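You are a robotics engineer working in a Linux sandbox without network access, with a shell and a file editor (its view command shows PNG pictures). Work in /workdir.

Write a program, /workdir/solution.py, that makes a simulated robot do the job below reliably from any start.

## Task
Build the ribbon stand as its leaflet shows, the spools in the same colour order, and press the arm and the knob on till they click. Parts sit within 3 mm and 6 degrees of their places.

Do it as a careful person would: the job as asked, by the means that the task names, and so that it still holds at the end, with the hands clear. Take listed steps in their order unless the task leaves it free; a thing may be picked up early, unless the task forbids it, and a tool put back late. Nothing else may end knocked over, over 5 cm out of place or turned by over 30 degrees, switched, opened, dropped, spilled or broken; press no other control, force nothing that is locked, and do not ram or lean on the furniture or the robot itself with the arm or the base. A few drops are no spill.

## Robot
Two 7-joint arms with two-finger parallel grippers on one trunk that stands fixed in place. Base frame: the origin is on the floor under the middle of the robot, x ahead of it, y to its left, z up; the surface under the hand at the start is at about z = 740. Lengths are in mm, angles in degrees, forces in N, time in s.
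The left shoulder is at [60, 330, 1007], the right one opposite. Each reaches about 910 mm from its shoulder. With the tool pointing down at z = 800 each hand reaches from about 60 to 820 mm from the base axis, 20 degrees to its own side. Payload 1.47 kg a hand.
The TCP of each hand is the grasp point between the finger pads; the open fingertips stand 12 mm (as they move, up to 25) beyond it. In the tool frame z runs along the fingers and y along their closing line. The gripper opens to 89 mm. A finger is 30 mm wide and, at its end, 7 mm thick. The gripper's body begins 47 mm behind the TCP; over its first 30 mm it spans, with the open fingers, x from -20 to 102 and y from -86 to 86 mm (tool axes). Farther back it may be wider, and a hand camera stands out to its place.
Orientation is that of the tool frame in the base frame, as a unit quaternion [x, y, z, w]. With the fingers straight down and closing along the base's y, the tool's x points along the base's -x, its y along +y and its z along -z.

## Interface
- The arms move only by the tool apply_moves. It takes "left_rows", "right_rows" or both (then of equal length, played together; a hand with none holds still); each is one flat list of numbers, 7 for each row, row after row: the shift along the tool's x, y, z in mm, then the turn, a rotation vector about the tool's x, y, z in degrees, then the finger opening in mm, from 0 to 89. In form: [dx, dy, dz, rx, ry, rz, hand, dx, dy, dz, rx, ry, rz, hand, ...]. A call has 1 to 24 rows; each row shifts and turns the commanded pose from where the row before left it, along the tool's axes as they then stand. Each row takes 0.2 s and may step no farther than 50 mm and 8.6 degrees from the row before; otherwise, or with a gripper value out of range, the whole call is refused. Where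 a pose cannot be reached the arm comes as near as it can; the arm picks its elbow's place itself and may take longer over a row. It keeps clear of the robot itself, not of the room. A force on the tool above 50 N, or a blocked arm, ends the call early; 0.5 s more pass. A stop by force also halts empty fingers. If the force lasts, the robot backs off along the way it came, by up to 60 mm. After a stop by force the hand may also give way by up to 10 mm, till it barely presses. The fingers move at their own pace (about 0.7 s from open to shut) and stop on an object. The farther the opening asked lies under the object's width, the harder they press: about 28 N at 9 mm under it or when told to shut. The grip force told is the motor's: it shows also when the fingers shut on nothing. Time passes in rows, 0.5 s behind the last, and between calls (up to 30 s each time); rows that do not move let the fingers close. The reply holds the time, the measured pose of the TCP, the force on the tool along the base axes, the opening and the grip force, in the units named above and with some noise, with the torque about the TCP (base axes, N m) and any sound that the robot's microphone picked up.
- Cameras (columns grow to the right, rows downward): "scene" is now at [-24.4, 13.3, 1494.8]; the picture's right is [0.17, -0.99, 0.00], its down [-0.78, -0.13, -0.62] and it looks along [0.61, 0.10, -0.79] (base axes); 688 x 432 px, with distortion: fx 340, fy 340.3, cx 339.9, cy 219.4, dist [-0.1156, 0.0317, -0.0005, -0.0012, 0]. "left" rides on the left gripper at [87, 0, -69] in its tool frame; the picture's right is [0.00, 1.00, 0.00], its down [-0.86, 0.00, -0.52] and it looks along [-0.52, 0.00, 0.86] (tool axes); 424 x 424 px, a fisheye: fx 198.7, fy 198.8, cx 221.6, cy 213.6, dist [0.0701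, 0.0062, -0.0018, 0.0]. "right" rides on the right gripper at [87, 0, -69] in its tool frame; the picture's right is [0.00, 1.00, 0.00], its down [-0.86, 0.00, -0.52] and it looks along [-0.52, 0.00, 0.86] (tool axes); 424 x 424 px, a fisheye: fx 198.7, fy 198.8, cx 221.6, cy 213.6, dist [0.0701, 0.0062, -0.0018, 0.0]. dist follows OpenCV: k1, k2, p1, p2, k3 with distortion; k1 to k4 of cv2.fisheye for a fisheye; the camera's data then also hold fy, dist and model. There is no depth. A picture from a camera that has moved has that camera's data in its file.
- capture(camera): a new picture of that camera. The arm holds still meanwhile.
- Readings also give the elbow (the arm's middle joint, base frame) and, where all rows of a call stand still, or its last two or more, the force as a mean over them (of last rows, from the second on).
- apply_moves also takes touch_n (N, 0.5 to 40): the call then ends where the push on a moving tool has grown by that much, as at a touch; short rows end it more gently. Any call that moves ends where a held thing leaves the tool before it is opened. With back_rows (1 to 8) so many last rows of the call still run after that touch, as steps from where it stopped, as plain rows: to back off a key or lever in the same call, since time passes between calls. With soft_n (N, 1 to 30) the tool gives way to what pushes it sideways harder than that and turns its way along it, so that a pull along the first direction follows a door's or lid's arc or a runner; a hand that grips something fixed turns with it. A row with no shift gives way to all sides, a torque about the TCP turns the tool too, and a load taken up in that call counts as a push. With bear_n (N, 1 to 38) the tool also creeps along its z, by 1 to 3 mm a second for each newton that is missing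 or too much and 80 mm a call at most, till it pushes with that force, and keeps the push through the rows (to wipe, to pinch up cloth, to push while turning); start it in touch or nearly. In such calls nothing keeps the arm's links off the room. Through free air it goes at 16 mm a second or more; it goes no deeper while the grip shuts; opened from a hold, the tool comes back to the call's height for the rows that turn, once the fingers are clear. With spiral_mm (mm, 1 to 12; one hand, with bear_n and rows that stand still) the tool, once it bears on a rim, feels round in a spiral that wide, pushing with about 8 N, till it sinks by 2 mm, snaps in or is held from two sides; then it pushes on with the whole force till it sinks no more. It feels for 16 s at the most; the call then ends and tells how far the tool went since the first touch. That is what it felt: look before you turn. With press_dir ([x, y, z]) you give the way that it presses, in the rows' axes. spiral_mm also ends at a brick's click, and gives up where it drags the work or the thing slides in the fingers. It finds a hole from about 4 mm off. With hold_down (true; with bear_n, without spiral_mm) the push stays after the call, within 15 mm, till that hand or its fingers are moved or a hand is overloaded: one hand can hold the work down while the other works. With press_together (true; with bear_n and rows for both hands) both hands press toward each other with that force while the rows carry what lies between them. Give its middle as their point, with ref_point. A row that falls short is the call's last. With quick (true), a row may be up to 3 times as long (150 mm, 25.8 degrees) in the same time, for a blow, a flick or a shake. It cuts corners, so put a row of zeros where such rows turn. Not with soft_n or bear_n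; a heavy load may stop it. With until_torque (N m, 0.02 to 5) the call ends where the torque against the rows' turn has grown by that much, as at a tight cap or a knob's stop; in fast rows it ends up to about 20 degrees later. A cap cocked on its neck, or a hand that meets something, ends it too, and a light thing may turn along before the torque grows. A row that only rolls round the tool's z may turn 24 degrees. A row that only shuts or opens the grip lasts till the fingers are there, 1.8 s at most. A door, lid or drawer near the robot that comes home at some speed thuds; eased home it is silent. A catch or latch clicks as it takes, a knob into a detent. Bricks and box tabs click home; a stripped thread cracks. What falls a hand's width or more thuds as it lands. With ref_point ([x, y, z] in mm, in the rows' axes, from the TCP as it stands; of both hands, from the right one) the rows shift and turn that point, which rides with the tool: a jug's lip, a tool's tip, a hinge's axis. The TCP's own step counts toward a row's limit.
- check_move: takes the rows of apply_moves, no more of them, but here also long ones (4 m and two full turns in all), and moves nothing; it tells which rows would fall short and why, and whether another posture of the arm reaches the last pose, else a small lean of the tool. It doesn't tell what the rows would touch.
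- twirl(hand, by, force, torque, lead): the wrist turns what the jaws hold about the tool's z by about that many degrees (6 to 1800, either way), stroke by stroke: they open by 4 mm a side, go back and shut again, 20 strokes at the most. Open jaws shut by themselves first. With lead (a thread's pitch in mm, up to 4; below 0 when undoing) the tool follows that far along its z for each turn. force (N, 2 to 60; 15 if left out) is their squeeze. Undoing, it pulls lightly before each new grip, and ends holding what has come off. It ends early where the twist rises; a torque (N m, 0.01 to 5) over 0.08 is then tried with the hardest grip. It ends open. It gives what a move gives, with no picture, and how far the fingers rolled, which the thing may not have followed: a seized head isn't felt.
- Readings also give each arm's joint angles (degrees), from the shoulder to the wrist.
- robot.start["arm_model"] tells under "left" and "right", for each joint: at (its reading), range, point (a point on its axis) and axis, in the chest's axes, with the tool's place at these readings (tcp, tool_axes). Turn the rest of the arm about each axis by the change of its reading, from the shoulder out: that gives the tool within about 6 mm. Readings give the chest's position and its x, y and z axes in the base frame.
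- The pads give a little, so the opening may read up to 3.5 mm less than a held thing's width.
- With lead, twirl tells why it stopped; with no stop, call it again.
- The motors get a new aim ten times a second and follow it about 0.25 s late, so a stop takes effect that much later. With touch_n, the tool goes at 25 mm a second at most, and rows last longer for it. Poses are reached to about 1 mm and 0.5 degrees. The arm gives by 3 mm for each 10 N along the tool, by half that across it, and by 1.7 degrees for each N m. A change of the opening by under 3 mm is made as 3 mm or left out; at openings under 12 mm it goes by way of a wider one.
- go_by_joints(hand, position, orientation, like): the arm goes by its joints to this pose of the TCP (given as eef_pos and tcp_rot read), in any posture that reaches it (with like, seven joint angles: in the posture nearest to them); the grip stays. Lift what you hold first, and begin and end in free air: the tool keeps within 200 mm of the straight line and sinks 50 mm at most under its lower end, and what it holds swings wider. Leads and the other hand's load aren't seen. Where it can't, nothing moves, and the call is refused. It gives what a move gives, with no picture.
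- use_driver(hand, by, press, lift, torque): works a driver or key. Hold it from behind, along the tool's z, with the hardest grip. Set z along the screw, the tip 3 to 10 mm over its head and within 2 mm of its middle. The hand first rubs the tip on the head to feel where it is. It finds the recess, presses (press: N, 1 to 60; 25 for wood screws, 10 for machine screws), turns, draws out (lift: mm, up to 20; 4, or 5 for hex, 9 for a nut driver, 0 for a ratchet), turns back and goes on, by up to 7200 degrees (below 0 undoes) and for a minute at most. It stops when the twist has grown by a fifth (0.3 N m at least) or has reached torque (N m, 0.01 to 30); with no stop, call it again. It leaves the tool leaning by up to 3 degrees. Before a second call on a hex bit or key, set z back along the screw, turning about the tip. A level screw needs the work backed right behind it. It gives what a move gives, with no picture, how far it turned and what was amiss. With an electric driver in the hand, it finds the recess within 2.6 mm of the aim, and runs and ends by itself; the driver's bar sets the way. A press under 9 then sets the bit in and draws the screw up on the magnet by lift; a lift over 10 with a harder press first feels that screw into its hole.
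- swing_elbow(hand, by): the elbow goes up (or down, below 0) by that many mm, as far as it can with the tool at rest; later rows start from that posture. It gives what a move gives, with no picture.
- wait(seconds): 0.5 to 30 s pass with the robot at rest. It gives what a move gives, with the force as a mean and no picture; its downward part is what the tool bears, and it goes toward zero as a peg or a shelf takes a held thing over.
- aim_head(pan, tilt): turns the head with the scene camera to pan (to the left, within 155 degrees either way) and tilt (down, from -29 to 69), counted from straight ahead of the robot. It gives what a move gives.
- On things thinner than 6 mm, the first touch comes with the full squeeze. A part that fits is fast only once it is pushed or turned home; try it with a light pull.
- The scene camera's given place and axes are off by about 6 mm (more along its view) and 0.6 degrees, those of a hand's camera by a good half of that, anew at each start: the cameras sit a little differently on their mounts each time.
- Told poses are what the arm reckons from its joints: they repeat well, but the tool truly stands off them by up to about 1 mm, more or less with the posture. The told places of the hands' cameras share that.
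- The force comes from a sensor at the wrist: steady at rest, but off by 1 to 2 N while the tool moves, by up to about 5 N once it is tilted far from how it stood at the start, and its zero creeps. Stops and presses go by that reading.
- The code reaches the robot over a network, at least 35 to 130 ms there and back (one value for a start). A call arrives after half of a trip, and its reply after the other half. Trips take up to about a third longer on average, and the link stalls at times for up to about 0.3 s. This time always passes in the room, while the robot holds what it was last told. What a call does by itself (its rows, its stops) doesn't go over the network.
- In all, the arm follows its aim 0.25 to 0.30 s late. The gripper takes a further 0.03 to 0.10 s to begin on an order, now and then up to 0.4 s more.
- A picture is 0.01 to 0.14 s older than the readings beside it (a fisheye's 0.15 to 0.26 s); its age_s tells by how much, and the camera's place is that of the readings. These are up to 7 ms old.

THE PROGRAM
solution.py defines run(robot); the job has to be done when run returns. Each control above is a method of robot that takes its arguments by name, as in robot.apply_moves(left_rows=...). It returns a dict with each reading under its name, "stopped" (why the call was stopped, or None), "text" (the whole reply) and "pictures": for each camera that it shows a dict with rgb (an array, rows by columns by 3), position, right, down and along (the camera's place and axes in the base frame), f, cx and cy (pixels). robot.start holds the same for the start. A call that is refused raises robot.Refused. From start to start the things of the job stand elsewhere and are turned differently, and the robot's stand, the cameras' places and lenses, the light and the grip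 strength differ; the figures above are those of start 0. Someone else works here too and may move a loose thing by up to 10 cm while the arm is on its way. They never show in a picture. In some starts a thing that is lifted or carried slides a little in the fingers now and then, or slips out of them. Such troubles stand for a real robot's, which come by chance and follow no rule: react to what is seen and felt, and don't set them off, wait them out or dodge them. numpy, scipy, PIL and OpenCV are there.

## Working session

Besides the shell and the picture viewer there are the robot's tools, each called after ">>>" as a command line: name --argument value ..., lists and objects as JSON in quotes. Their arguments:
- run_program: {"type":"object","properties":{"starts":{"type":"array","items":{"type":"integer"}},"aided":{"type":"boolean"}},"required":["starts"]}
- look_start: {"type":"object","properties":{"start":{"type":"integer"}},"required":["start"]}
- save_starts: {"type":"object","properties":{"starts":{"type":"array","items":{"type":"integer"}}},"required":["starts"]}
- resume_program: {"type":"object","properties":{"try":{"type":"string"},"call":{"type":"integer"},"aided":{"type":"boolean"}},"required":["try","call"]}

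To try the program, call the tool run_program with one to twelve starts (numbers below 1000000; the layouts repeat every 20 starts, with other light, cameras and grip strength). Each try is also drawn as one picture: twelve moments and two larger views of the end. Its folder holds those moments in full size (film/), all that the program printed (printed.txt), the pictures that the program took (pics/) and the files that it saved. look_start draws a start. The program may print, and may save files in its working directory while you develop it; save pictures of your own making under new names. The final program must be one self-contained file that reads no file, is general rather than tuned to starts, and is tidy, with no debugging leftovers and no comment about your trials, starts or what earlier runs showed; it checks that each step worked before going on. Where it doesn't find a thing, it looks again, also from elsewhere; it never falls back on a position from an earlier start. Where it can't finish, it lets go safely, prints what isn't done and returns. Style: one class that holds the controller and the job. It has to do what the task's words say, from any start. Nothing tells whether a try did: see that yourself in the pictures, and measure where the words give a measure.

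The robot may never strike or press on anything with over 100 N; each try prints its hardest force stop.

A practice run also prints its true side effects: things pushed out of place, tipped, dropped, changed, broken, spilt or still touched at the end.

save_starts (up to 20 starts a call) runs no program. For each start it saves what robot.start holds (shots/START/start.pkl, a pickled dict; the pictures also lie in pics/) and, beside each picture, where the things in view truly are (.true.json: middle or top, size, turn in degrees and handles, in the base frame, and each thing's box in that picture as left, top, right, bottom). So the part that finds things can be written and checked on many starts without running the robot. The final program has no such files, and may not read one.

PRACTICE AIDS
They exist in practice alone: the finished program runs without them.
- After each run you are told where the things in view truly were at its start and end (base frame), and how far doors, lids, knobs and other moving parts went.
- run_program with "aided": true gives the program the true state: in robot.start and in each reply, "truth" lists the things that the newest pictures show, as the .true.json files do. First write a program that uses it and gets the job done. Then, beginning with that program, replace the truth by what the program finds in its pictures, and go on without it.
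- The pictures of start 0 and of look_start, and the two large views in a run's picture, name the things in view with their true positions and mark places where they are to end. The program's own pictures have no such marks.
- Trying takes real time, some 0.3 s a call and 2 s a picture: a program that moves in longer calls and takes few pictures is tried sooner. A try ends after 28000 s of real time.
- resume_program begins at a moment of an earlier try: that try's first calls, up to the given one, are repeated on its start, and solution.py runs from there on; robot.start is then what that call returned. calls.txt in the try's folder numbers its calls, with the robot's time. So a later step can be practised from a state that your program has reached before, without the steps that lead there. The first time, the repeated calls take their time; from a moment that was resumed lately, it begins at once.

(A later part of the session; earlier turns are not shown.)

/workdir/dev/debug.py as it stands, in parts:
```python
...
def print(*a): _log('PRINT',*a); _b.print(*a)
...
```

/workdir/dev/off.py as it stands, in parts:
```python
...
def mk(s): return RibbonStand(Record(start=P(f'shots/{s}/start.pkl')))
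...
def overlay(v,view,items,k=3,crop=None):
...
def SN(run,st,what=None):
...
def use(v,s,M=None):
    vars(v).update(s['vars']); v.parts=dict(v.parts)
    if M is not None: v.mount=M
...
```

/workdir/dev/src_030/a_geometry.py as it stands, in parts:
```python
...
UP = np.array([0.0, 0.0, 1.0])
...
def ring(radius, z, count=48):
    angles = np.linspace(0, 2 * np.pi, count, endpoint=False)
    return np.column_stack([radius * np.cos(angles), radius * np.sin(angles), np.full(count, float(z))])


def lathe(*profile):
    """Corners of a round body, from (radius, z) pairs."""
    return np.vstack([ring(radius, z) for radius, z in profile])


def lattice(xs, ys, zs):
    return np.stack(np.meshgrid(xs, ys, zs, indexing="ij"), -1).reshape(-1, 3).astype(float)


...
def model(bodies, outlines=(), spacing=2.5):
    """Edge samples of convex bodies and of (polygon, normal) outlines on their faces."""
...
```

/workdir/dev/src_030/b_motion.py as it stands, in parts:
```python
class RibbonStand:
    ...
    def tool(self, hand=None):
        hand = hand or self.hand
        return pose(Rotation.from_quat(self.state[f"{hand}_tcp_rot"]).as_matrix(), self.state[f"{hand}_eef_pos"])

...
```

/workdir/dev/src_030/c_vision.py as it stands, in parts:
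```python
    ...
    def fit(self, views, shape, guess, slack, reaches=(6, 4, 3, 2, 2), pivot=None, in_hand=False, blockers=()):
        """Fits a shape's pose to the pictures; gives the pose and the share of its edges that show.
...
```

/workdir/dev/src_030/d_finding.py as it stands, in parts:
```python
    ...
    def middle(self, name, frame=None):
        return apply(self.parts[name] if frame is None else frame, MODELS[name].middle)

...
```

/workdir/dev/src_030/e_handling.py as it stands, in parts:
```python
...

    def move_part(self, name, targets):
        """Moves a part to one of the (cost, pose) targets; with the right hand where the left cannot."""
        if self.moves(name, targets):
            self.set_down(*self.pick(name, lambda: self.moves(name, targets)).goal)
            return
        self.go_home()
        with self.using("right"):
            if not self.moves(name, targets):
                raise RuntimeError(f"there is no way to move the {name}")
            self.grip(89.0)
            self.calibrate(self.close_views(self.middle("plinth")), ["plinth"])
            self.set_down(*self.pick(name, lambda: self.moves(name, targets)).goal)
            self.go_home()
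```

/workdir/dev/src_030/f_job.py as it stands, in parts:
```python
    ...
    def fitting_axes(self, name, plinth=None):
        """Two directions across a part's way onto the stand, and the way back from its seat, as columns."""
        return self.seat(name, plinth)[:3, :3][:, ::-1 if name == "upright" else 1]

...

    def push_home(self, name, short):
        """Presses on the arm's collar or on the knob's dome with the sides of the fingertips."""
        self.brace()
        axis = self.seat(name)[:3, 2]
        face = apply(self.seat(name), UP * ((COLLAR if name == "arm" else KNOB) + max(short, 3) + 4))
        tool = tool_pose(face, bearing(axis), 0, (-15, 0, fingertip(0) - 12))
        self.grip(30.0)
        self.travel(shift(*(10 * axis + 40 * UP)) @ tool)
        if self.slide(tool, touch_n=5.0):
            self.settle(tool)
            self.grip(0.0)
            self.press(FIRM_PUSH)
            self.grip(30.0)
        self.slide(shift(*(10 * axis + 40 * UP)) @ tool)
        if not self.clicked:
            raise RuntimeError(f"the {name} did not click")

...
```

>>> run_program --starts '[0,6,22,23,24,25,27,31,32]' --aided true

```text
start 0: the program ran to its end; ended at 969 s after 823 calls; force stops 0; side effects: none; picture: runs/030_start0/film.png
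truly, at the start (base frame, mm): ribbon stand plinth middle [594.0, -102.0, 754.0], turned -91.0 degrees; ribbon stand upright middle [621.0, 134.0, 751.0], turned -179.0 degrees; satin ribbon spool middle [484.0, 297.0, 750.0], turned -110.0 degrees; satin ribbon spool middle [594.0, 271.0, 750.0], turned 149.0 degrees; satin ribbon spool middle [537.0, 398.0, 750.0], turned 175.0 degrees; satin ribbon spool middle [495.0, 170.0, 750.0], turned 141.0 degrees; satin ribbon spool middle [634.0, 395.0, 750.0], turned 135.0 degrees; ribbon stand arm middle [423.0, 19.0, 760.0], turned 15.0 degrees; ribbon stand knob middle [719.0, 362.0, 750.0], turned 77.0 degrees; dowel rest middle [425.0, 13.0, 750.0], turned -75.0 degrees; pressure cup middle [482.0, -255.0, 747.0], turned -90.0 degrees; waxer thumb nut middle [482.0, -335.0, 747.0], turned -90.0 degrees
truly, at the end (base frame, mm): ribbon stand plinth middle [606.0, -21.0, 754.0], turned 80.0 degrees; ribbon stand upright middle [595.0, -85.0, 803.0], turned -100.0 degrees; satin ribbon spool middle [600.0, -57.0, 834.0], turned 167.0 degrees; satin ribbon spool middle [603.0, -38.0, 833.0], turned 171.0 degrees; satin ribbon spool middle [607.0, -18.0, 832.0], turned 170.0 degrees; satin ribbon spool middle [610.0, 2.0, 832.0], turned 171.0 degrees; satin ribbon spool middle [614.0, 24.0, 831.0], turned 171.0 degrees; ribbon stand knob middle [618.0, 47.0, 832.0], turned 174.0 degrees; worn wax ring middle [482.0, -415.0, 748.0], turned -90.0 degrees; waxer thumb nut middle [482.0, -335.0, 747.0], turned -90.0 degrees; pressure cup middle [482.0, -255.0, 747.0], turned -90.0 degrees; scrap tray middle [492.0, -545.0, 753.0], turned -90.0 degrees; new wax ring middle [592.0, -485.0, 748.0], turned -90.0 degrees
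The ribbon stand is built.
done ['plinth', 'upright', 'arm', 'red', 'yellow', 'green', 'blue', 'purple', 'knob'] calls 823 cpu 38

start 6: the program ran to its end; ended at 822 s after 708 calls; force stops 0; side effects: none; picture: runs/030_start6/film.png
truly, at the start (base frame, mm): ribbon stand plinth middle [586.0, -22.0, 754.0], turned 81.0 degrees; ribbon stand upright middle [578.0, 140.0, 751.0], turned -16.0 degrees; satin ribbon spool middle [557.0, 423.0, 750.0], turned 139.0 degrees; satin ribbon spool middle [672.0, 335.0, 750.0], turned -68.0 degrees; satin ribbon spool middle [686.0, 436.0, 750.0], turned 22.0 degrees; satin ribbon spool middle [393.0, 264.0, 750.0], turned 75.0 degrees; satin ribbon spool middle [666.0, 239.0, 750.0], turned -98.0 degrees; ribbon stand arm middle [461.0, 57.0, 760.0], turned -19.0 degrees; ribbon stand knob middle [692.0, 57.0, 750.0], turned -152.0 degrees; dowel rest middle [460.0, 51.0, 750.0], turned -109.0 degrees; pressure cup middle [482.0, -205.0, 747.0], turned -90.0 degrees; waxer thumb nut middle [482.0, -285.0, 747.0], turned -90.0 degrees; worn wax ring middle [482.0, -365.0, 748.0], turned -90.0 degrees
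truly, at the end (base frame, mm): ribbon stand plinth middle [587.0, -17.0, 754.0], turned 81.0 degrees; ribbon stand upright middle [577.0, -81.0, 803.0], turned -99.0 degrees; satin ribbon spool middle [581.0, -53.0, 834.0], turned 172.0 degrees; satin ribbon spool middle [584.0, -33.0, 833.0], turned -6.0 degrees; satin ribbon spool middle [587.0, -12.0, 832.0], turned -10.0 degrees; satin ribbon spool middle [591.0, 8.0, 832.0], turned -14.0 degrees; satin ribbon spool middle [593.0, 28.0, 831.0], turned 11.0 degrees; ribbon stand knob middle [597.0, 51.0, 832.0], turned -9.0 degrees; worn wax ring middle [482.0, -365.0, 748.0], turned -90.0 degrees; scrap tray middle [492.0, -495.0, 753.0], turned -90.0 degrees; waxer thumb nut middle [482.0, -285.0, 747.0], turned -90.0 degrees; new wax ring middle [592.0, -435.0, 748.0], turned -90.0 degrees; pressure cup middle [482.0, -205.0, 747.0], turned -90.0 degrees; dowel rest middle [459.0, 51.0, 750.0], turned -109.0 degrees
The ribbon stand is built.
done ['plinth', 'upright', 'arm', 'red', 'yellow', 'green', 'blue', 'purple', 'knob'] calls 708 cpu 35

start 22: the program ran to its end; ended at 914 s after 798 calls; force stops 0; side effects: none; picture: runs/030_start22/film.png
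truly, at the start (base frame, mm): ribbon stand plinth middle [598.0, 104.0, 754.0], turned 131.0 degrees; ribbon stand upright middle [610.0, 254.0, 751.0], turned -177.0 degrees; satin ribbon spool middle [639.0, 341.0, 750.0], turned 34.0 degrees; satin ribbon spool middle [513.0, 502.0, 750.0], turned 160.0 degrees; satin ribbon spool middle [515.0, 377.0, 750.0], turned -152.0 degrees; satin ribbon spool middle [418.0, 185.0, 750.0], turned -173.0 degrees; satin ribbon spool middle [759.0, 486.0, 750.0], turned -61.0 degrees; ribbon stand arm middle [443.0, -5.0, 760.0], turned -3.0 degrees; ribbon stand knob middle [458.0, 303.0, 750.0], turned 3.0 degrees; dowel rest middle [443.0, -11.0, 750.0], turned -93.0 degrees; pressure cup middle [482.0, -155.0, 747.0], turned -90.0 degrees; waxer thumb nut middle [482.0, -235.0, 747.0], turned -90.0 degrees; ribbon stand leaflet middle [809.0, 166.0, 873.0], turned -90.0 degrees; worn wax ring middle [482.0, -315.0, 748.0], turned -90.0 degrees
truly, at the end (base frame, mm): ribbon stand plinth middle [639.0, 77.0, 754.0], turned 90.0 degrees; ribbon stand upright middle [639.0, 12.0, 803.0], turned -90.0 degrees; satin ribbon spool middle [638.0, 40.0, 834.0], turned -3.0 degrees; satin ribbon spool middle [639.0, 60.0, 833.0], turned -179.0 degrees; satin ribbon spool middle [638.0, 80.0, 832.0], turned 179.0 degrees; satin ribbon spool middle [638.0, 101.0, 832.0], turned -180.0 degrees; satin ribbon spool middle [638.0, 122.0, 831.0], turned -3.0 degrees; ribbon stand knob middle [638.0, 146.0, 832.0], turned 0.0 degrees; scrap tray middle [492.0, -445.0, 753.0], turned -90.0 degrees; worn wax ring middle [482.0, -315.0, 748.0], turned -90.0 degrees; waxer thumb nut middle [482.0, -235.0, 747.0], turned -90.0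 degrees; new wax ring middle [592.0, -385.0, 748.0], turned -90.0 degrees; pressure cup middle [482.0, -155.0, 747.0], turned -90.0 degrees
The ribbon stand is built.
done ['plinth', 'upright', 'arm', 'red', 'yellow', 'green', 'blue', 'purple', 'knob'] calls 798 cpu 38

start 23: the program ran to its end; ended at 709 s after 612 calls; force stops 0; side effects: none; picture: runs/030_start23/film.png
truly, at the start (base frame, mm): ribbon stand plinth middle [545.0, 111.0, 754.0], turned 89.0 degrees; ribbon stand upright middle [440.0, 311.0, 751.0], turned 90.0 degrees; satin ribbon spool middle [701.0, 477.0, 750.0], turned 8.0 degrees; satin ribbon spool middle [580.0, 399.0, 750.0], turned -176.0 degrees; satin ribbon spool middle [606.0, 271.0, 750.0], turned 23.0 degrees; satin ribbon spool middle [359.0, 310.0, 750.0], turned -177.0 degrees; satin ribbon spool middle [421.0, 434.0, 750.0], turned -175.0 degrees; ribbon stand arm middle [432.0, 26.0, 760.0], turned 13.0 degrees; ribbon stand knob middle [444.0, 171.0, 750.0], turned 27.0 degrees; dowel rest middle [434.0, 20.0, 750.0], turned -77.0 degrees; pressure cup middle [432.0, -155.0, 747.0], turned -90.0 degrees; waxer thumb nut middle [432.0, -235.0, 747.0], turned -90.0 degrees
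truly, at the end (base frame, mm): ribbon stand plinth middle [546.0, 115.0, 754.0], turned 89.0 degrees; ribbon stand upright middle [545.0, 50.0, 803.0], turned -102.0 degrees; satin ribbon spool middle [546.0, 78.0, 834.0], turned -179.0 degrees; satin ribbon spool middle [546.0, 99.0, 833.0], turned 179.0 degrees; satin ribbon spool middle [546.0, 119.0, 832.0], turned 179.0 degrees; satin ribbon spool middle [547.0, 139.0, 832.0], turned 179.0 degrees; satin ribbon spool middle [547.0, 160.0, 831.0], turned 179.0 degrees; ribbon stand knob middle [547.0, 184.0, 832.0], turned -4.0 degrees; scrap tray middle [442.0, -445.0, 753.0], turned -90.0 degrees; worn wax ring middle [432.0, -315.0, 748.0], turned -90.0 degrees; new wax ring middle [542.0, -385.0, 748.0], turned -90.0 degrees; waxer thumb nut middle [432.0, -235.0, 747.0], turned -90.0 degrees; pressure cup middle [432.0, -155.0, 747.0], turned -90.0 degrees; ribbon stand leaflet middle [767.0, 160.0, 873.0], turned -89.0 degrees
The ribbon stand is built.
done ['plinth', 'upright', 'arm', 'red', 'yellow', 'green', 'blue', 'purple', 'knob'] calls 612 cpu 32

start 24: the program ran to its end; ended at 1090 s after 918 calls; force stops 0; side effects: none; picture: runs/030_start24/film.png
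truly, at the start (base frame, mm): ribbon stand plinth middle [605.0, -89.0, 754.0], turned 171.0 degrees; ribbon stand upright middle [640.0, 61.0, 751.0], turned -42.0 degrees; satin ribbon spool middle [540.0, 331.0, 750.0], turned -87.0 degrees; satin ribbon spool middle [640.0, 319.0, 750.0], turned -143.0 degrees; satin ribbon spool middle [510.0, 55.0, 750.0], turned 22.0 degrees; satin ribbon spool middle [477.0, 179.0, 750.0], turned 117.0 degrees; satin ribbon spool middle [428.0, 323.0, 750.0], turned -42.0 degrees; ribbon stand arm middle [437.0, -87.0, 760.0], turned -9.0 degrees; ribbon stand knob middle [559.0, 225.0, 750.0], turned -54.0 degrees; dowel rest middle [437.0, -93.0, 750.0], turned -99.0 degrees; pressure cup middle [482.0, -255.0, 747.0], turned -90.0 degrees; waxer thumb nut middle [482.0, -335.0, 747.0], turned -90.0 degrees; ribbon stand leaflet middle [821.0, 66.0, 873.0], turned -91.0 degrees; worn wax ring middle [482.0, -415.0, 748.0], turned -90.0 degrees
truly, at the end (base frame, mm): ribbon stand plinth middle [589.0, -100.0, 754.0], turned 79.0 degrees; ribbon stand upright middle [578.0, -164.0, 803.0], turned -110.0 degrees; satin ribbon spool middle [583.0, -137.0, 834.0], turned 7.0 degrees; satin ribbon spool middle [587.0, -115.0, 833.0], turned 168.0 degrees; satin ribbon spool middle [590.0, -95.0, 832.0], turned -15.0 degrees; satin ribbon spool middle [594.0, -75.0, 832.0], turned 172.0 degrees; satin ribbon spool middle [598.0, -56.0, 831.0], turned -9.0 degrees; ribbon stand knob middle [602.0, -33.0, 832.0], turned -9.0 degrees; worn wax ring middle [482.0, -415.0, 748.0], turned -90.0 degrees; waxer thumb nut middle [482.0, -335.0, 747.0], turned -90.0 degrees; pressure cup middle [482.0, -255.0, 747.0], turned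 -90.0 degrees; scrap tray middle [492.0, -545.0, 753.0], turned -90.0 degrees; new wax ring middle [592.0, -485.0, 748.0], turned -90.0 degrees; dowel rest middle [437.0, -93.0, 750.0], turned -100.0 degrees
Trouble: the plinth slipped out of the fingers.
The ribbon stand is built.
done ['plinth', 'upright', 'arm', 'red', 'yellow', 'green', 'blue', 'purple', 'knob'] calls 918 cpu 48

start 25: the program ran to its end; ended at 1055 s after 898 calls; force stops 0; side effects: none; picture: runs/030_start25/film.png
truly, at the start (base frame, mm): ribbon stand plinth middle [535.0, -4.0, 754.0], turned -79.0 degrees; ribbon stand upright middle [482.0, 223.0, 751.0], turned 69.0 degrees; satin ribbon spool middle [607.0, 217.0, 750.0], turned -166.0 degrees; satin ribbon spool middle [399.0, 387.0, 750.0], turned -59.0 degrees; satin ribbon spool middle [539.0, 332.0, 750.0], turned -7.0 degrees; satin ribbon spool middle [420.0, 492.0, 750.0], turned 136.0 degrees; satin ribbon spool middle [638.0, 479.0, 750.0], turned 11.0 degrees; ribbon stand arm middle [396.0, 86.0, 760.0], turned -5.0 degrees; ribbon stand knob middle [375.0, 250.0, 750.0], turned -62.0 degrees; pressure cup middle [432.0, -155.0, 747.0], turned -90.0 degrees; dowel rest middle [396.0, 80.0, 750.0], turned -95.0 degrees; waxer thumb nut middle [432.0, -235.0, 747.0], turned -90.0 degrees; worn wax ring middle [432.0, -315.0, 748.0], turned -90.0 degrees; ribbon stand leaflet middle [768.0, 190.0, 873.0], turned -89.0 degrees; yarn waxer leaflet middle [771.0, -295.0, 873.0], turned -90.0 degrees; new wax ring middle [542.0, -385.0, 748.0], turned -90.0 degrees
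truly, at the end (base frame, mm): ribbon stand plinth middle [585.0, 46.0, 754.0], turned 90.0 degrees; ribbon stand upright middle [585.0, -19.0, 803.0], turned -102.0 degrees; satin ribbon spool middle [585.0, 9.0, 834.0], turned 175.0 degrees; satin ribbon spool middle [585.0, 31.0, 833.0], turned 3.0 degrees; satin ribbon spool middle [585.0, 51.0, 833.0], turned 0.0 degrees; satin ribbon spool middle [585.0, 71.0, 832.0], turned -178.0 degrees; satin ribbon spool middle [585.0, 92.0, 831.0], turned -1.0 degrees; ribbon stand knob middle [585.0, 115.0, 832.0], turned 1.0 degrees; scrap tray middle [442.0, -445.0, 753.0], turned -90.0 degrees; worn wax ring middle [432.0, -315.0, 748.0], turned -90.0 degrees; new wax ring middle [542.0, -385.0, 748.0], turned -90.0 degrees; waxer thumb nut middle [432.0, -235.0, 747.0], turned -90.0 degrees; pressure cup middle [432.0, -155.0, 747.0], turned -90.0 degrees; dowel rest middle [396.0, 80.0, 750.0], turned -95.0 degrees; ribbon stand leaflet middle [768.0, 190.0, 873.0], turned -89.0 degrees
Trouble: the purple slipped out of the fingers.
The ribbon stand is built.
done ['plinth', 'upright', 'arm', 'red', 'yellow', 'green', 'blue', 'purple', 'knob'] calls 898 cpu 66

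start 27: the program ran to its end; ended at 1483 s after 1251 calls; force stops 0; side effects: none; picture: runs/030_start27/film.png
truly, at the start (base frame, mm): ribbon stand plinth middle [518.0, 35.0, 754.0], turned -97.0 degrees; ribbon stand upright middle [529.0, 280.0, 751.0], turned -155.0 degrees; satin ribbon spool middle [426.0, 280.0, 750.0], turned 91.0 degrees; satin ribbon spool middle [557.0, 388.0, 750.0], turned 118.0 degrees; satin ribbon spool middle [391.0, 447.0, 750.0], turned -165.0 degrees; satin ribbon spool middle [295.0, 328.0, 750.0], turned 45.0 degrees; satin ribbon spool middle [343.0, 540.0, 750.0], turned -10.0 degrees; ribbon stand arm middle [369.0, 128.0, 760.0], turned -18.0 degrees; ribbon stand knob middle [522.0, 170.0, 750.0], turned 68.0 degrees; dowel rest middle [369.0, 122.0, 750.0], turned -108.0 degrees; pressure cup middle [382.0, -105.0, 747.0], turned -90.0 degrees; waxer thumb nut middle [382.0, -185.0, 747.0], turned -90.0 degrees; ribbon stand leaflet middle [725.0, 267.0, 873.0], turned -88.0 degrees
truly, at the end (base frame, mm): ribbon stand plinth middle [547.0, 34.0, 754.0], turned 90.0 degrees; ribbon stand upright middle [547.0, -31.0, 803.0], turned -90.0 degrees; satin ribbon spool middle [547.0, -3.0, 834.0], turned -112.0 degrees; satin ribbon spool middle [547.0, 17.0, 833.0], turned -178.0 degrees; satin ribbon spool middle [547.0, 37.0, 832.0], turned 179.0 degrees; satin ribbon spool middle [548.0, 59.0, 832.0], turned -2.0 degrees; satin ribbon spool middle [548.0, 80.0, 831.0], turned 1.0 degrees; ribbon stand knob middle [548.0, 102.0, 832.0], turned 135.0 degrees; scrap tray middle [392.0, -395.0, 753.0], turned -90.0 degrees; new wax ring middle [492.0, -335.0, 748.0], turned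 -90.0 degrees; worn wax ring middle [382.0, -265.0, 748.0], turned -90.0 degrees; ribbon stand leaflet middle [725.0, 267.0, 873.0], turned -88.0 degrees; waxer thumb nut middle [382.0, -185.0, 747.0], turned -90.0 degrees; dowel rest middle [368.0, 122.0, 750.0], turned -108.0 degrees; pressure cup middle [382.0, -105.0, 747.0], turned -90.0 degrees; yarn waxer leaflet middle [721.0, -245.0, 873.0], turned -90.0 degrees
Trouble: the upright slipped out of the fingers.
Trouble: the upright could not be picked up.
Trouble: the upright is not in sight.
The ribbon stand is built.
done ['plinth', 'upright', 'arm', 'red', 'yellow', 'green', 'blue', 'purple', 'knob'] calls 1251 cpu 142

start 31: the program ran to its end; ended at 825 s after 717 calls; force stops 0; side effects: none; picture: runs/030_start31/film.png
truly, at the start (base frame, mm): ribbon stand plinth middle [665.0, 38.0, 754.0], turned 61.0 degrees; ribbon stand upright middle [682.0, 245.0, 751.0], turned 126.0 degrees; satin ribbon spool middle [596.0, 454.0, 750.0], turned -48.0 degrees; satin ribbon spool middle [483.0, 456.0, 750.0], turned -82.0 degrees; satin ribbon spool middle [792.0, 454.0, 750.0], turned 174.0 degrees; satin ribbon spool middle [476.0, 330.0, 750.0], turned 118.0 degrees; satin ribbon spool middle [570.0, 274.0, 750.0], turned -72.0 degrees; ribbon stand arm middle [528.0, 26.0, 760.0], turned 7.0 degrees; ribbon stand knob middle [493.0, 171.0, 750.0], turned -14.0 degrees; dowel rest middle [530.0, 20.0, 750.0], turned -83.0 degrees; pressure cup middle [532.0, -155.0, 747.0], turned -90.0 degrees; waxer thumb nut middle [532.0, -235.0, 747.0], turned -90.0 degrees; worn wax ring middle [532.0, -315.0, 748.0], turned -90.0 degrees
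truly, at the end (base frame, mm): ribbon stand plinth middle [666.0, 57.0, 754.0], turned 90.0 degrees; ribbon stand upright middle [666.0, -7.0, 803.0], turned -90.0 degrees; satin ribbon spool middle [666.0, 20.0, 834.0], turned 3.0 degrees; satin ribbon spool middle [666.0, 41.0, 833.0], turned 10.0 degrees; satin ribbon spool middle [665.0, 62.0, 832.0], turned 3.0 degrees; satin ribbon spool middle [666.0, 82.0, 832.0], turned -176.0 degrees; satin ribbon spool middle [666.0, 103.0, 831.0], turned 10.0 degrees; ribbon stand knob middle [666.0, 126.0, 832.0], turned 0.0 degrees; scrap tray middle [542.0, -445.0, 753.0], turned -90.0 degrees; worn wax ring middle [532.0, -315.0, 748.0], turned -90.0 degrees; waxer thumb nut middle [532.0, -235.0, 747.0], turned -90.0 degrees; new wax ring middle [642.0, -385.0, 748.0], turned -90.0 degrees; pressure cup middle [532.0, -155.0, 747.0], turned -90.0 degrees
The ribbon stand is built.
done ['plinth', 'upright', 'arm', 'red', 'yellow', 'green', 'blue', 'purple', 'knob'] calls 717 cpu 33

start 32: the program ran to its end; ended at 826 s after 719 calls; force stops 0; side effects: none; picture: runs/030_start32/film.png
truly, at the start (base frame, mm): ribbon stand plinth middle [713.0, 70.0, 754.0], turned -90.0 degrees; ribbon stand upright middle [667.0, 234.0, 751.0], turned 154.0 degrees; satin ribbon spool middle [513.0, 431.0, 750.0], turned -32.0 degrees; satin ribbon spool middle [615.0, 338.0, 750.0], turned 0.0 degrees; satin ribbon spool middle [617.0, 131.0, 750.0], turned -2.0 degrees; satin ribbon spool middle [499.0, 305.0, 750.0], turned 60.0 degrees; satin ribbon spool middle [761.0, 449.0, 750.0], turned -160.0 degrees; ribbon stand arm middle [544.0, 103.0, 760.0], turned -2.0 degrees; ribbon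 stand knob middle [617.0, 45.0, 750.0], turned -179.0 degrees; pressure cup middle [532.0, -155.0, 747.0], turned -90.0 degrees; waxer thumb nut middle [532.0, -235.0, 747.0], turned -90.0 degrees; dowel rest middle [545.0, 97.0, 750.0], turned -92.0 degrees; worn wax ring middle [532.0, -315.0, 748.0], turned -90.0 degrees
truly, at the end (base frame, mm): ribbon stand plinth middle [697.0, 67.0, 754.0], turned 81.0 degrees; ribbon stand upright middle [686.0, 3.0, 803.0], turned -99.0 degrees; satin ribbon spool middle [691.0, 30.0, 834.0], turned -9.0 degrees; satin ribbon spool middle [694.0, 50.0, 833.0], turned -10.0 degrees; satin ribbon spool middle [697.0, 71.0, 832.0], turned -15.0 degrees; satin ribbon spool middle [700.0, 91.0, 832.0], turned -15.0 degrees; satin ribbon spool middle [704.0, 111.0, 831.0], turned -7.0 degrees; ribbon stand knob middle [708.0, 135.0, 832.0], turned 157.0 degrees; scrap tray middle [542.0, -445.0, 753.0], turned -90.0 degrees; worn wax ring middle [532.0, -315.0, 748.0], turned -90.0 degrees; waxer thumb nut middle [532.0, -235.0, 747.0], turned -90.0 degrees; new wax ring middle [642.0, -385.0, 748.0], turned -90.0 degrees; dowel rest middle [545.0, 97.0, 750.0], turned -92.0 degrees; pressure cup middle [532.0, -155.0, 747.0], turned -90.0 degrees
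The ribbon stand is built.
done ['plinth', 'upright', 'arm', 'red', 'yellow', 'green', 'blue', 'purple', 'knob'] calls 719 cpu 35
```

```bash
cd /workdir; cp -r dev/src dev/src_030; N=900 dev/S 30 0 6 22 23 24 25 27 31 32 | sed -E 's/ s0\.[0-9]+//g; s/\|f\|/|/g; s/push_home/PH/g; s/move_part/MV/g'; dev/L 30 27 'recovered|hole|Trouble|picked|relocate|!|set_down' | head -32 | cut -c1-140
```

```text
## 0:54 MV plinth|100 MV upright|181 fF[0.29,-0.68]18.23|213 fF[0.59,-1.22]18.38|240 fT[-1.5,0]14.15|247 fT[-1.5,0]1.10|Iu -0.10|Ia 1.65|352 PH arm|heard 20.3|Ia -0.37|Ir 0.37|Iy 0.28|Ig -0.18|Ib -1.07|Ip -0.74|757 fT[0.77,0]4.64|Ik 2.65|775 PH knob|heard 9.2|Ik 1.27|
## 6:57 MV upright|112!force on|113!force on|f|Iu -0.04|Ia 2.17|265 PH arm|heard 18.4|Ia -0.37|Ir 1.47|Iy -0.85|Ig -1.10|Ib 0.13|Ip -1.07|heard 11.7|Ik 0.92|
## 22:57 MV plinth|93 MV upright|171 fF[0.13,-1.2]18.07|198 fF[0.58,-1.54]18.43|219 fT[-1.55,0]14.80|227 fT[-1.46,0]-0.01|Iu -0.04|Ia 2.17|321 PH arm|heard 19.7|Ia -0.16|Ir 0.73|Iy -0.15|Ig -0.74|592 fT[0.84,0.05]33.88|Ib 0.72|Ip -0.61|Ik 3.24|737 PH knob|heard 19.4|Ik 1.48|
## 23:f|Iu 0.01|heard 12|Ia -0.08|Ir -0.24|Iy 0.09|Ig -0.14|Ib -0.74|Ip -1.34|572 fT[0.59,0]3.45|heard 11.7|Ik 1.14|
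## 24:54 MV plinth|115!held thing|115  plinth slipped out of the fingers.|175 MV plinth|247!force on|248!force on|f|Iu -0.18|Ia 2.18|426 PH arm|heard 19.4|Ia -0.11|Ir -0.61|Iy -0.10|Ig -0.72|Ib 0.03|Ip -1.14|Ik 1.98|854 PH knob|heard 19.7|Ik 0.17|
## 25:58 MV plinth|f|Iu -0.01|Ia 1.86|267 PH arm|heard 17.4|Ia -0.15|Ir -0.46|Iy -0.10|Ig -0.56|Ib 0.47|576!held thing|576  purple slipped out of the fingers.|Ib 0.31|658 MV purple|Ip -1.19|Ik 2.34|839 PH knob|heard 17.9|Ik 0.53|
## 27:55 MV plinth|90!force on|91!force on|105 MV upright|157!held thing|157  upright slipped out of the fingers.|254 MV upright|354  upright could not be picked up.|427 MV upright|483  upright is not in sight.|f|Iu 0.00|heard 11.2|Ia -0.02|Ir -0.42|Iy 0.11|Ig -1.06|Ib 0.67|Ip -0.09|Ik 2.24|1197 PH knob|heard 17.3|Ik 0.56|
## 31:54 MV plinth|134 fT[0.07,-0.56]10.71|140 fT[0.07,-0.56]0.61|Iu -0.07|Ia 1.93|246 PH arm|heard 19|Ia -0.24|Ir -0.46|Iy 0.15|Ig -0.48|Ib 0.16|Ip -0.67|heard 11.6|Ik 0.79|
## 32:62 MV plinth|103 MV upright|f|Iu -0.04|Ia 2.10|279 PH arm|heard 20.5|Ia -0.09|Ir -0.47|Iy -0.59|Ig -0.97|Ib 0.38|Ip -0.80|heard 9.8|Ik 1.33|
 68 relocate plinth moved 0.58 sup 0.82 plinth err[0.1,0.9,-0.2]t0
 80 picked plinth (90,0,0) 4.86 w 17.70 sup 0.77 0.78 [-0.62,85.97,35.91] plinth err[-0.6,0.9,13.1]t0
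 80 set_down [548.2,-65.2,774.9]/[-180,0] [548.2,20.6,739.9]/[-90,180] t 107.40
 90 ! apply_moves stopped in row 1 (left hand): the force on the tool changed by as much as was asked; the commanded pose now lies on the ro
 91 ! apply_moves stopped in row 1 (left hand): the force on the tool changed by as much as was asked; the commanded pose now lies on the ro
 105 relocate plinth moved 0.38 sup 0.83 plinth err[0.2,-0.7,-0.1]t0
 113 relocate upright moved 0.46 sup 0.80 upright err[0.9,0.1,-0.2]t0
 123 picked upright (0,0,0) 3.45 w 43.90 sup 0.74 0.76 [36.37,0.19,4.62] upright err[-0.1,0.6,13.2]t0
 123 set_down [531.1,277.5,765.8]/[120,0] [513.1,308.6,761.8]/[-60,180] t 160.50
 142 relocate upright moved 1.26 sup 0.73 upright err[-0.1,0.5,-0.2]t0
 154 picked upright (180,45,36) 1.57 w 43.90 sup 0.76 0.80 [-1.32,-0.03,11.22] upright err[0.3,0.3,12.8]t0
 157 ! apply_moves stopped in row 7 (left hand): the held thing left the tool; the commanded pose is now the measured one None [495.1,291.1,
 157 PRINT Trouble: the upright slipped out of the fingers.
 218 recovered [548.13,20.4,753.92] [0,0,1] plinth err[0.1,-0.6,-0.1]t0 cpu 10.97
 247 recovered [476.19,287.56,759.14] [-0.01,0.47,0.88] upright err[0.2,-0.4,-0.9]t28 cpu 18.09
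 254 relocate upright moved 0.45 sup 0.76 upright err[0.5,-0.5,-0.9]t28
 254 hole 0.83 [0.46,-0.11,0.88] upright err[0.5,-0.5,-0.9]t28
 265 relocate upright moved 0.67 sup 0.80 upright err[-0.1,-0.2,-0.9]t28
 281 relocate upright moved 0.53 sup 0.79 upright err[-0.4,-0,-0.9]t28
 297 relocate upright moved 0.16 sup 0.80 upright err[-0.4,0,-0.9]t28
 313 relocate upright moved 0.13 sup 0.78 upright err[-0.4,-0.1,-0.9]t28
 330 relocate upright moved 0.25 sup 0.79 upright err[-0.3,0.9,-0.9]t28
 344 relocate upright moved 0.28 sup 0.79 upright err[-0.2,1,-0.9]t27
 354 PRINT Trouble: the upright could not be picked up.
 427 recovered [548.19,20.57,753.92] [-0,0,1] plinth err[0.2,-0.4,-0.1]t0 cpu 18.88
 437 relocate upright moved 0.83 sup 0.79 upright err[-0.4,0.9,-0.9]t27
 451 relocate upright moved 0.18 sup 0.80 upright err[-0.2,0.8,-0.9]t27
 466 relocate upright moved 0.23 sup 0.79 upright err[-0.2,1,-0.9]t27
 483 PRINT Trouble: the upright is not in sight.
 566 recovered [547.97,20.62,753.83] [-0,-0,1] plinth err[-0,-0.4,-0.2]t0 cpu 18.79
 593 recovered [476.4,287.17,750.78] [0,0,1] upright err[0.4,0.2,-0.2]t0 cpu 29.07
 603 relocate upright moved 0.84 sup 0.63 upright err[0.8,0.6,-0.2]t0
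```

```bash
cd /workdir && dev/C 30 27 272 277 | cut -c1-120; for s in 0 22 31 6 24 25 32; do dev/L 30 $s 'picked upright|held.*upright|stand sup|feed' | awk '/picked/{p=$0} /held/{if(p)print p; p=""} !/picked/{print} /feed True/{exit}' | sed -E 's/ sup [0-9.]+( [0-9.]+)?//; s/moved.*lean -?[0-9.]+//' | cut -c1-110 | head -$([ $s = 0 ] && echo 10 || echo 4); echo; done; dev/C 30 0 172 182 | cut -c1-120
```

```text
272 apply 1 356.2 [484.2,320.0,772.9] F [0.4,0.0,0.2] M [-0.01,0.02,-0.01] w 49.1  
273 wait 1 357.3 [484.2,320.0,772.9] F [0.5,-0.1,0.0] M [-0.01,0.03,-0.02] w 49.1  
274 apply 1 358.3 [484.2,320.0,772.9] F [0.3,0.0,0.1] M [0.01,0.03,-0.03] w 61.9  
275 apply 4 359.8 [484.5,319.8,843.9] F [0.3,0.2,0.2] M [0.02,0.03,-0.03] w 61.9  
277 swing 1 361.7 [484.2,319.7,843.8] F [0.1,0.4,0.0] M [-0.02,0.01,-0.01] w 61.9  
 145 picked upright (0,-15,30) 1.14 w 43.90 [2.46,0.6,7.5] upright err[-0.2,-1.2,12.7]t0
 167 held [-0.46,-0.11,-0.43] [0.01,0.09,0.07] w 43.90 upright err[-1.2,-0.6,-2.1]t90
 167 stand  plinth err[-1.5,-0.2,-0.1]t0
 181 feed False [0.29,-0.68] 18.23 [-2.5,0.8,13.8]
 199 held [0.45,0.03,-0.23] [-0.03,1.6,0.19] w 43.90 upright err[-1.7,-1.7,-2.2]t88
 199 stand  plinth err[-1.3,-0.2,-0.2]t0
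 213 feed False [0.59,-1.22] 18.38 [-0.8,0.2,12.4]
 229 held [-1.09,-0.02,-0.13] [0.01,-0.69,0] w 43.90 upright err[-1.8,-1,-0.9]t90
 229 stand  plinth err[-1.5,-0.4,-0.1]t0
 240 feed True [-1.5,0] 14.15 [-0.6,-0.3,-0.6]

 135 picked upright (0,-15,30) 1.01 w 44.10 [2.84,0.58,7.73] upright err[-1.6,0.3,12.6]t0
 156 held [-3.94,-0.1,-1.51] [-0.02,-3.2,0.01] w 44.10 upright err[-0.8,-2.1,-2]t93
 156 stand  plinth err[-0.5,-0.8,-0.1]t0
 171 feed False [0.13,-1.2] 18.07 [-1,-1,14]

 109 picked upright (0,-15,30) 2.68 w 43.90 [2.49,0.21,7.42] upright err[0,0.2,13.8]t0
 124 held [-0.41,0.01,-0.29] [0.01,0.07,0.13] w 43.90 upright err[-0.4,-0.6,-1.4]t90
 124 stand  plinth err[0,-0.3,-0]t0
 134 feed True [0.07,-0.56] 10.71 [-2.6,1.7,-3.5]

 137 picked upright (0,-22,30) 1.13 w 43.90 [2.46,-0.01,7.57] upright err[0.3,0.4,13.3]t0
 153 held [-0.57,-0.08,-0.44] [0.06,0.24,-0.08] w 43.90 upright err[0.1,-0.7,-0.5]t90
 153 stand  plinth err[-0.2,0.1,-0.1]t0
 162 feed True [0,0] 14.55 [-0.3,-1.3,0.1]

 289 picked upright (0,-15,30) 2.83 w 44.00 [3.15,-0.05,7.11] upright err[0.9,-0.5,14]t0
 310 held [-2.51,0.07,-1.2] [0.04,-6.43,0.04] w 44.00 upright err[-0.7,-1.5,-2]t97
 310 stand  plinth err[-0.7,-0.3,-0.1]t0
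 320 feed True [-0.05,0] 12.85 [1.5,-1.6,1.4]

 130 picked upright (0,-22,30) 1.25 w 44.00 [1.72,-0.26,8.54] upright err[0.2,1.1,12.8]t0
 147 held [-2.05,0.02,-0.85] [-0,-3.74,-0.06] w 44.00 upright err[0,-1.6,-1.8]t94
 147 stand  plinth err[-0.3,-0.4,-0]t0
 159 feed True [-0.19,0] 11.01 [0.1,-0.4,-0.9]

 147 picked upright (0,-15,30) 1.29 w 44.10 [2.93,-0.17,6.43] upright err[-0.1,1.1,13.7]t0
 163 held [-0.31,0,-0.37] [0.07,0.21,0.04] w 44.10 upright err[0.1,-0.2,-0.9]t90
 163 stand  plinth err[-0.1,-0,0]t0
 172 feed True [-0.03,0] 13.73 [0.2,0.3,-0.1]

172 apply 1 220.3 [595.8,-70.7,860.1] F [-0.3,-0.3,-0.9] M [-0.01,-0.01,0.02] w 43.9  
173 wait 1 221.5 [595.8,-70.7,860.1] F [-0.3,-0.3,-0.9] M [0.0,-0.03,0.02] w 43.9  
174 apply 2 222.5 [596.3,-71.2,857.5] F [-0.8,-0.2,-0.9] M [-0.01,-0.03,0.07] w 43.9  
175 apply 2 223.6 [596.3,-71.0,856.5] F [-0.3,-0.4,-0.7] M [0.02,-0.02,0.01] w 43.9  
176 apply 2 224.7 [596.4,-71.9,854.3] F [-1.1,-0.5,-0.7] M [-0.06,0.01,0.09] w 43.9  
177 apply 2 225.8 [597.0,-71.9,854.5] F [-1.0,0.3,3.2] M [0.05,0.11,0.01] w 43.9  
178 apply 2 226.8 [597.1,-72.2,854.4] F [-1.1,1.2,7.4] M [0.1,0.23,-0.01] w 43.9  
179 apply 2 227.9 [597.2,-72.2,854.3] F [-1.8,1.0,8.7] M [0.04,0.31,0.01] w 43.9  
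180 apply 2 228.9 [597.0,-72.6,854.2] F [-0.9,0.7,11.0] M [0.02,0.29,0.01] w 43.9  
181 apply 2 230.0 [597.1,-73.8,854.1] F [-2.5,0.8,13.8] M [-0.06,0.27,0.01] w 43.9  
182 apply 8 232.2 [595.8,-71.3,879.7] F [-0.6,0.0,-0.9] M [-0.01,-0.03,0.06] w 43.9  
```

```bash
cd /workdir/dev && cat > t26.py <<'E'
from off import *
def up(c,w=22):
    return model([np.vstack([lathe((w,-22+c),(w,-c)),lattice([-88],(-w,w),(-22+c,-c))])],[(ring(6.3,0),UP)])
Ms=[up(0),up(1),up(0,21.7)]; E=[]; ims=[]
for run,st in [(27,s) for s in (9,10,13,14,15,16,17,18,19)]+[(30,s) for s in (0,6,22,23,24,25,31,32)]:
    v=mk(st%20); s=[x for x in SN(run,st,['measure_held']) if x['vars']['held']=='upright'][0]; out=[]
    for M in Ms:
        use(v,s); h=v.in_hand; w=s['views'][-1]
        t=[t for t in s['truth'] if 'upright' in t['name']][0]['centre']; e=lambda T:((v.middle('upright',w.tool@T)-t)@v.fitting_axes('upright'))
        b,sb=v.fit([w],M,s['in_hand'],(5,.4,5,.3,5,.3),(4,3,2,2),UP*15,in_hand=True); out.append([*e(b),sb])
    E.append([[*e(s['in_hand']),0]]+out)
    if run==30 and st in(0,22,25): ims.append(overlay(v,w,[(Ms[0],w.tool@s['in_hand'])],k=4,crop=420))
E=np.array(E); print(E.mean(0).round(2),E.std(0).round(2)); cv2.imwrite('v/a.png',np.hstack(ims)[...,::-1])
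E
python3 t26.py
```

```text
[[-0.26 -0.11 -1.41  0.  ]
 [-0.42 -0.13 -1.74  0.8 ]
 [ 0.49 -0.12 -0.53  0.68]
 [ 0.1  -0.14 -0.82  0.78]] [[0.73 0.53 0.77 0.  ]
 [0.64 0.53 0.83 0.03]
 [0.59 0.52 0.6  0.07]
 [0.56 0.53 0.65 0.03]]
```

View /workdir/v/a.png

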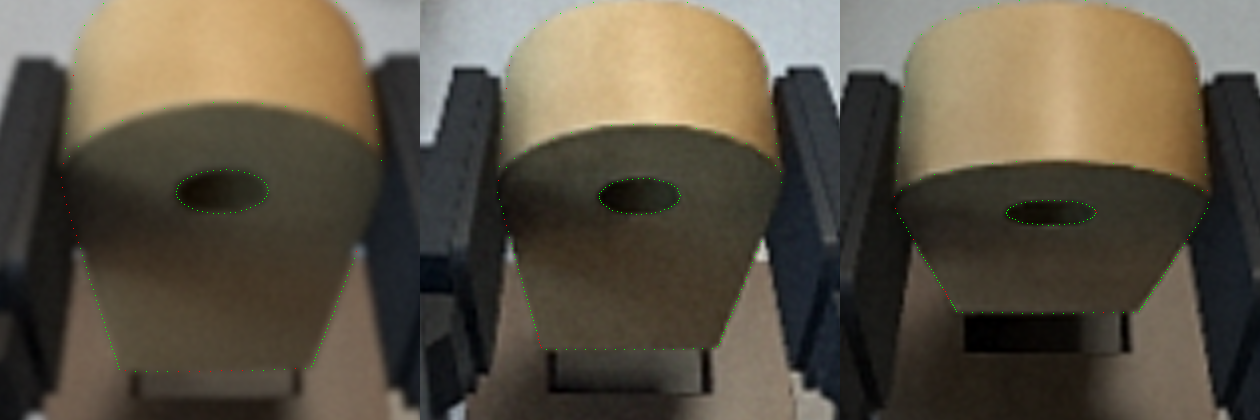

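```bash
cd /workdir && wc -l dev/src/* && cat dev/build.sh
```

```text
  281 dev/src/a_geometry.py
  284 dev/src/b_motion.py
  180 dev/src/c_vision.py
  221 dev/src/d_finding.py
  176 dev/src/e_handling.py
  410 dev/src/f_job.py
 1552 total
#!/bin/bash
cd /workdir; cat dev/src/*.py > solution.py
[ "$1" = final ] || cat dev/debug.py >> solution.py
python3 -c "import solution" && wc -l solution.py; rm -rf __pycache__
```

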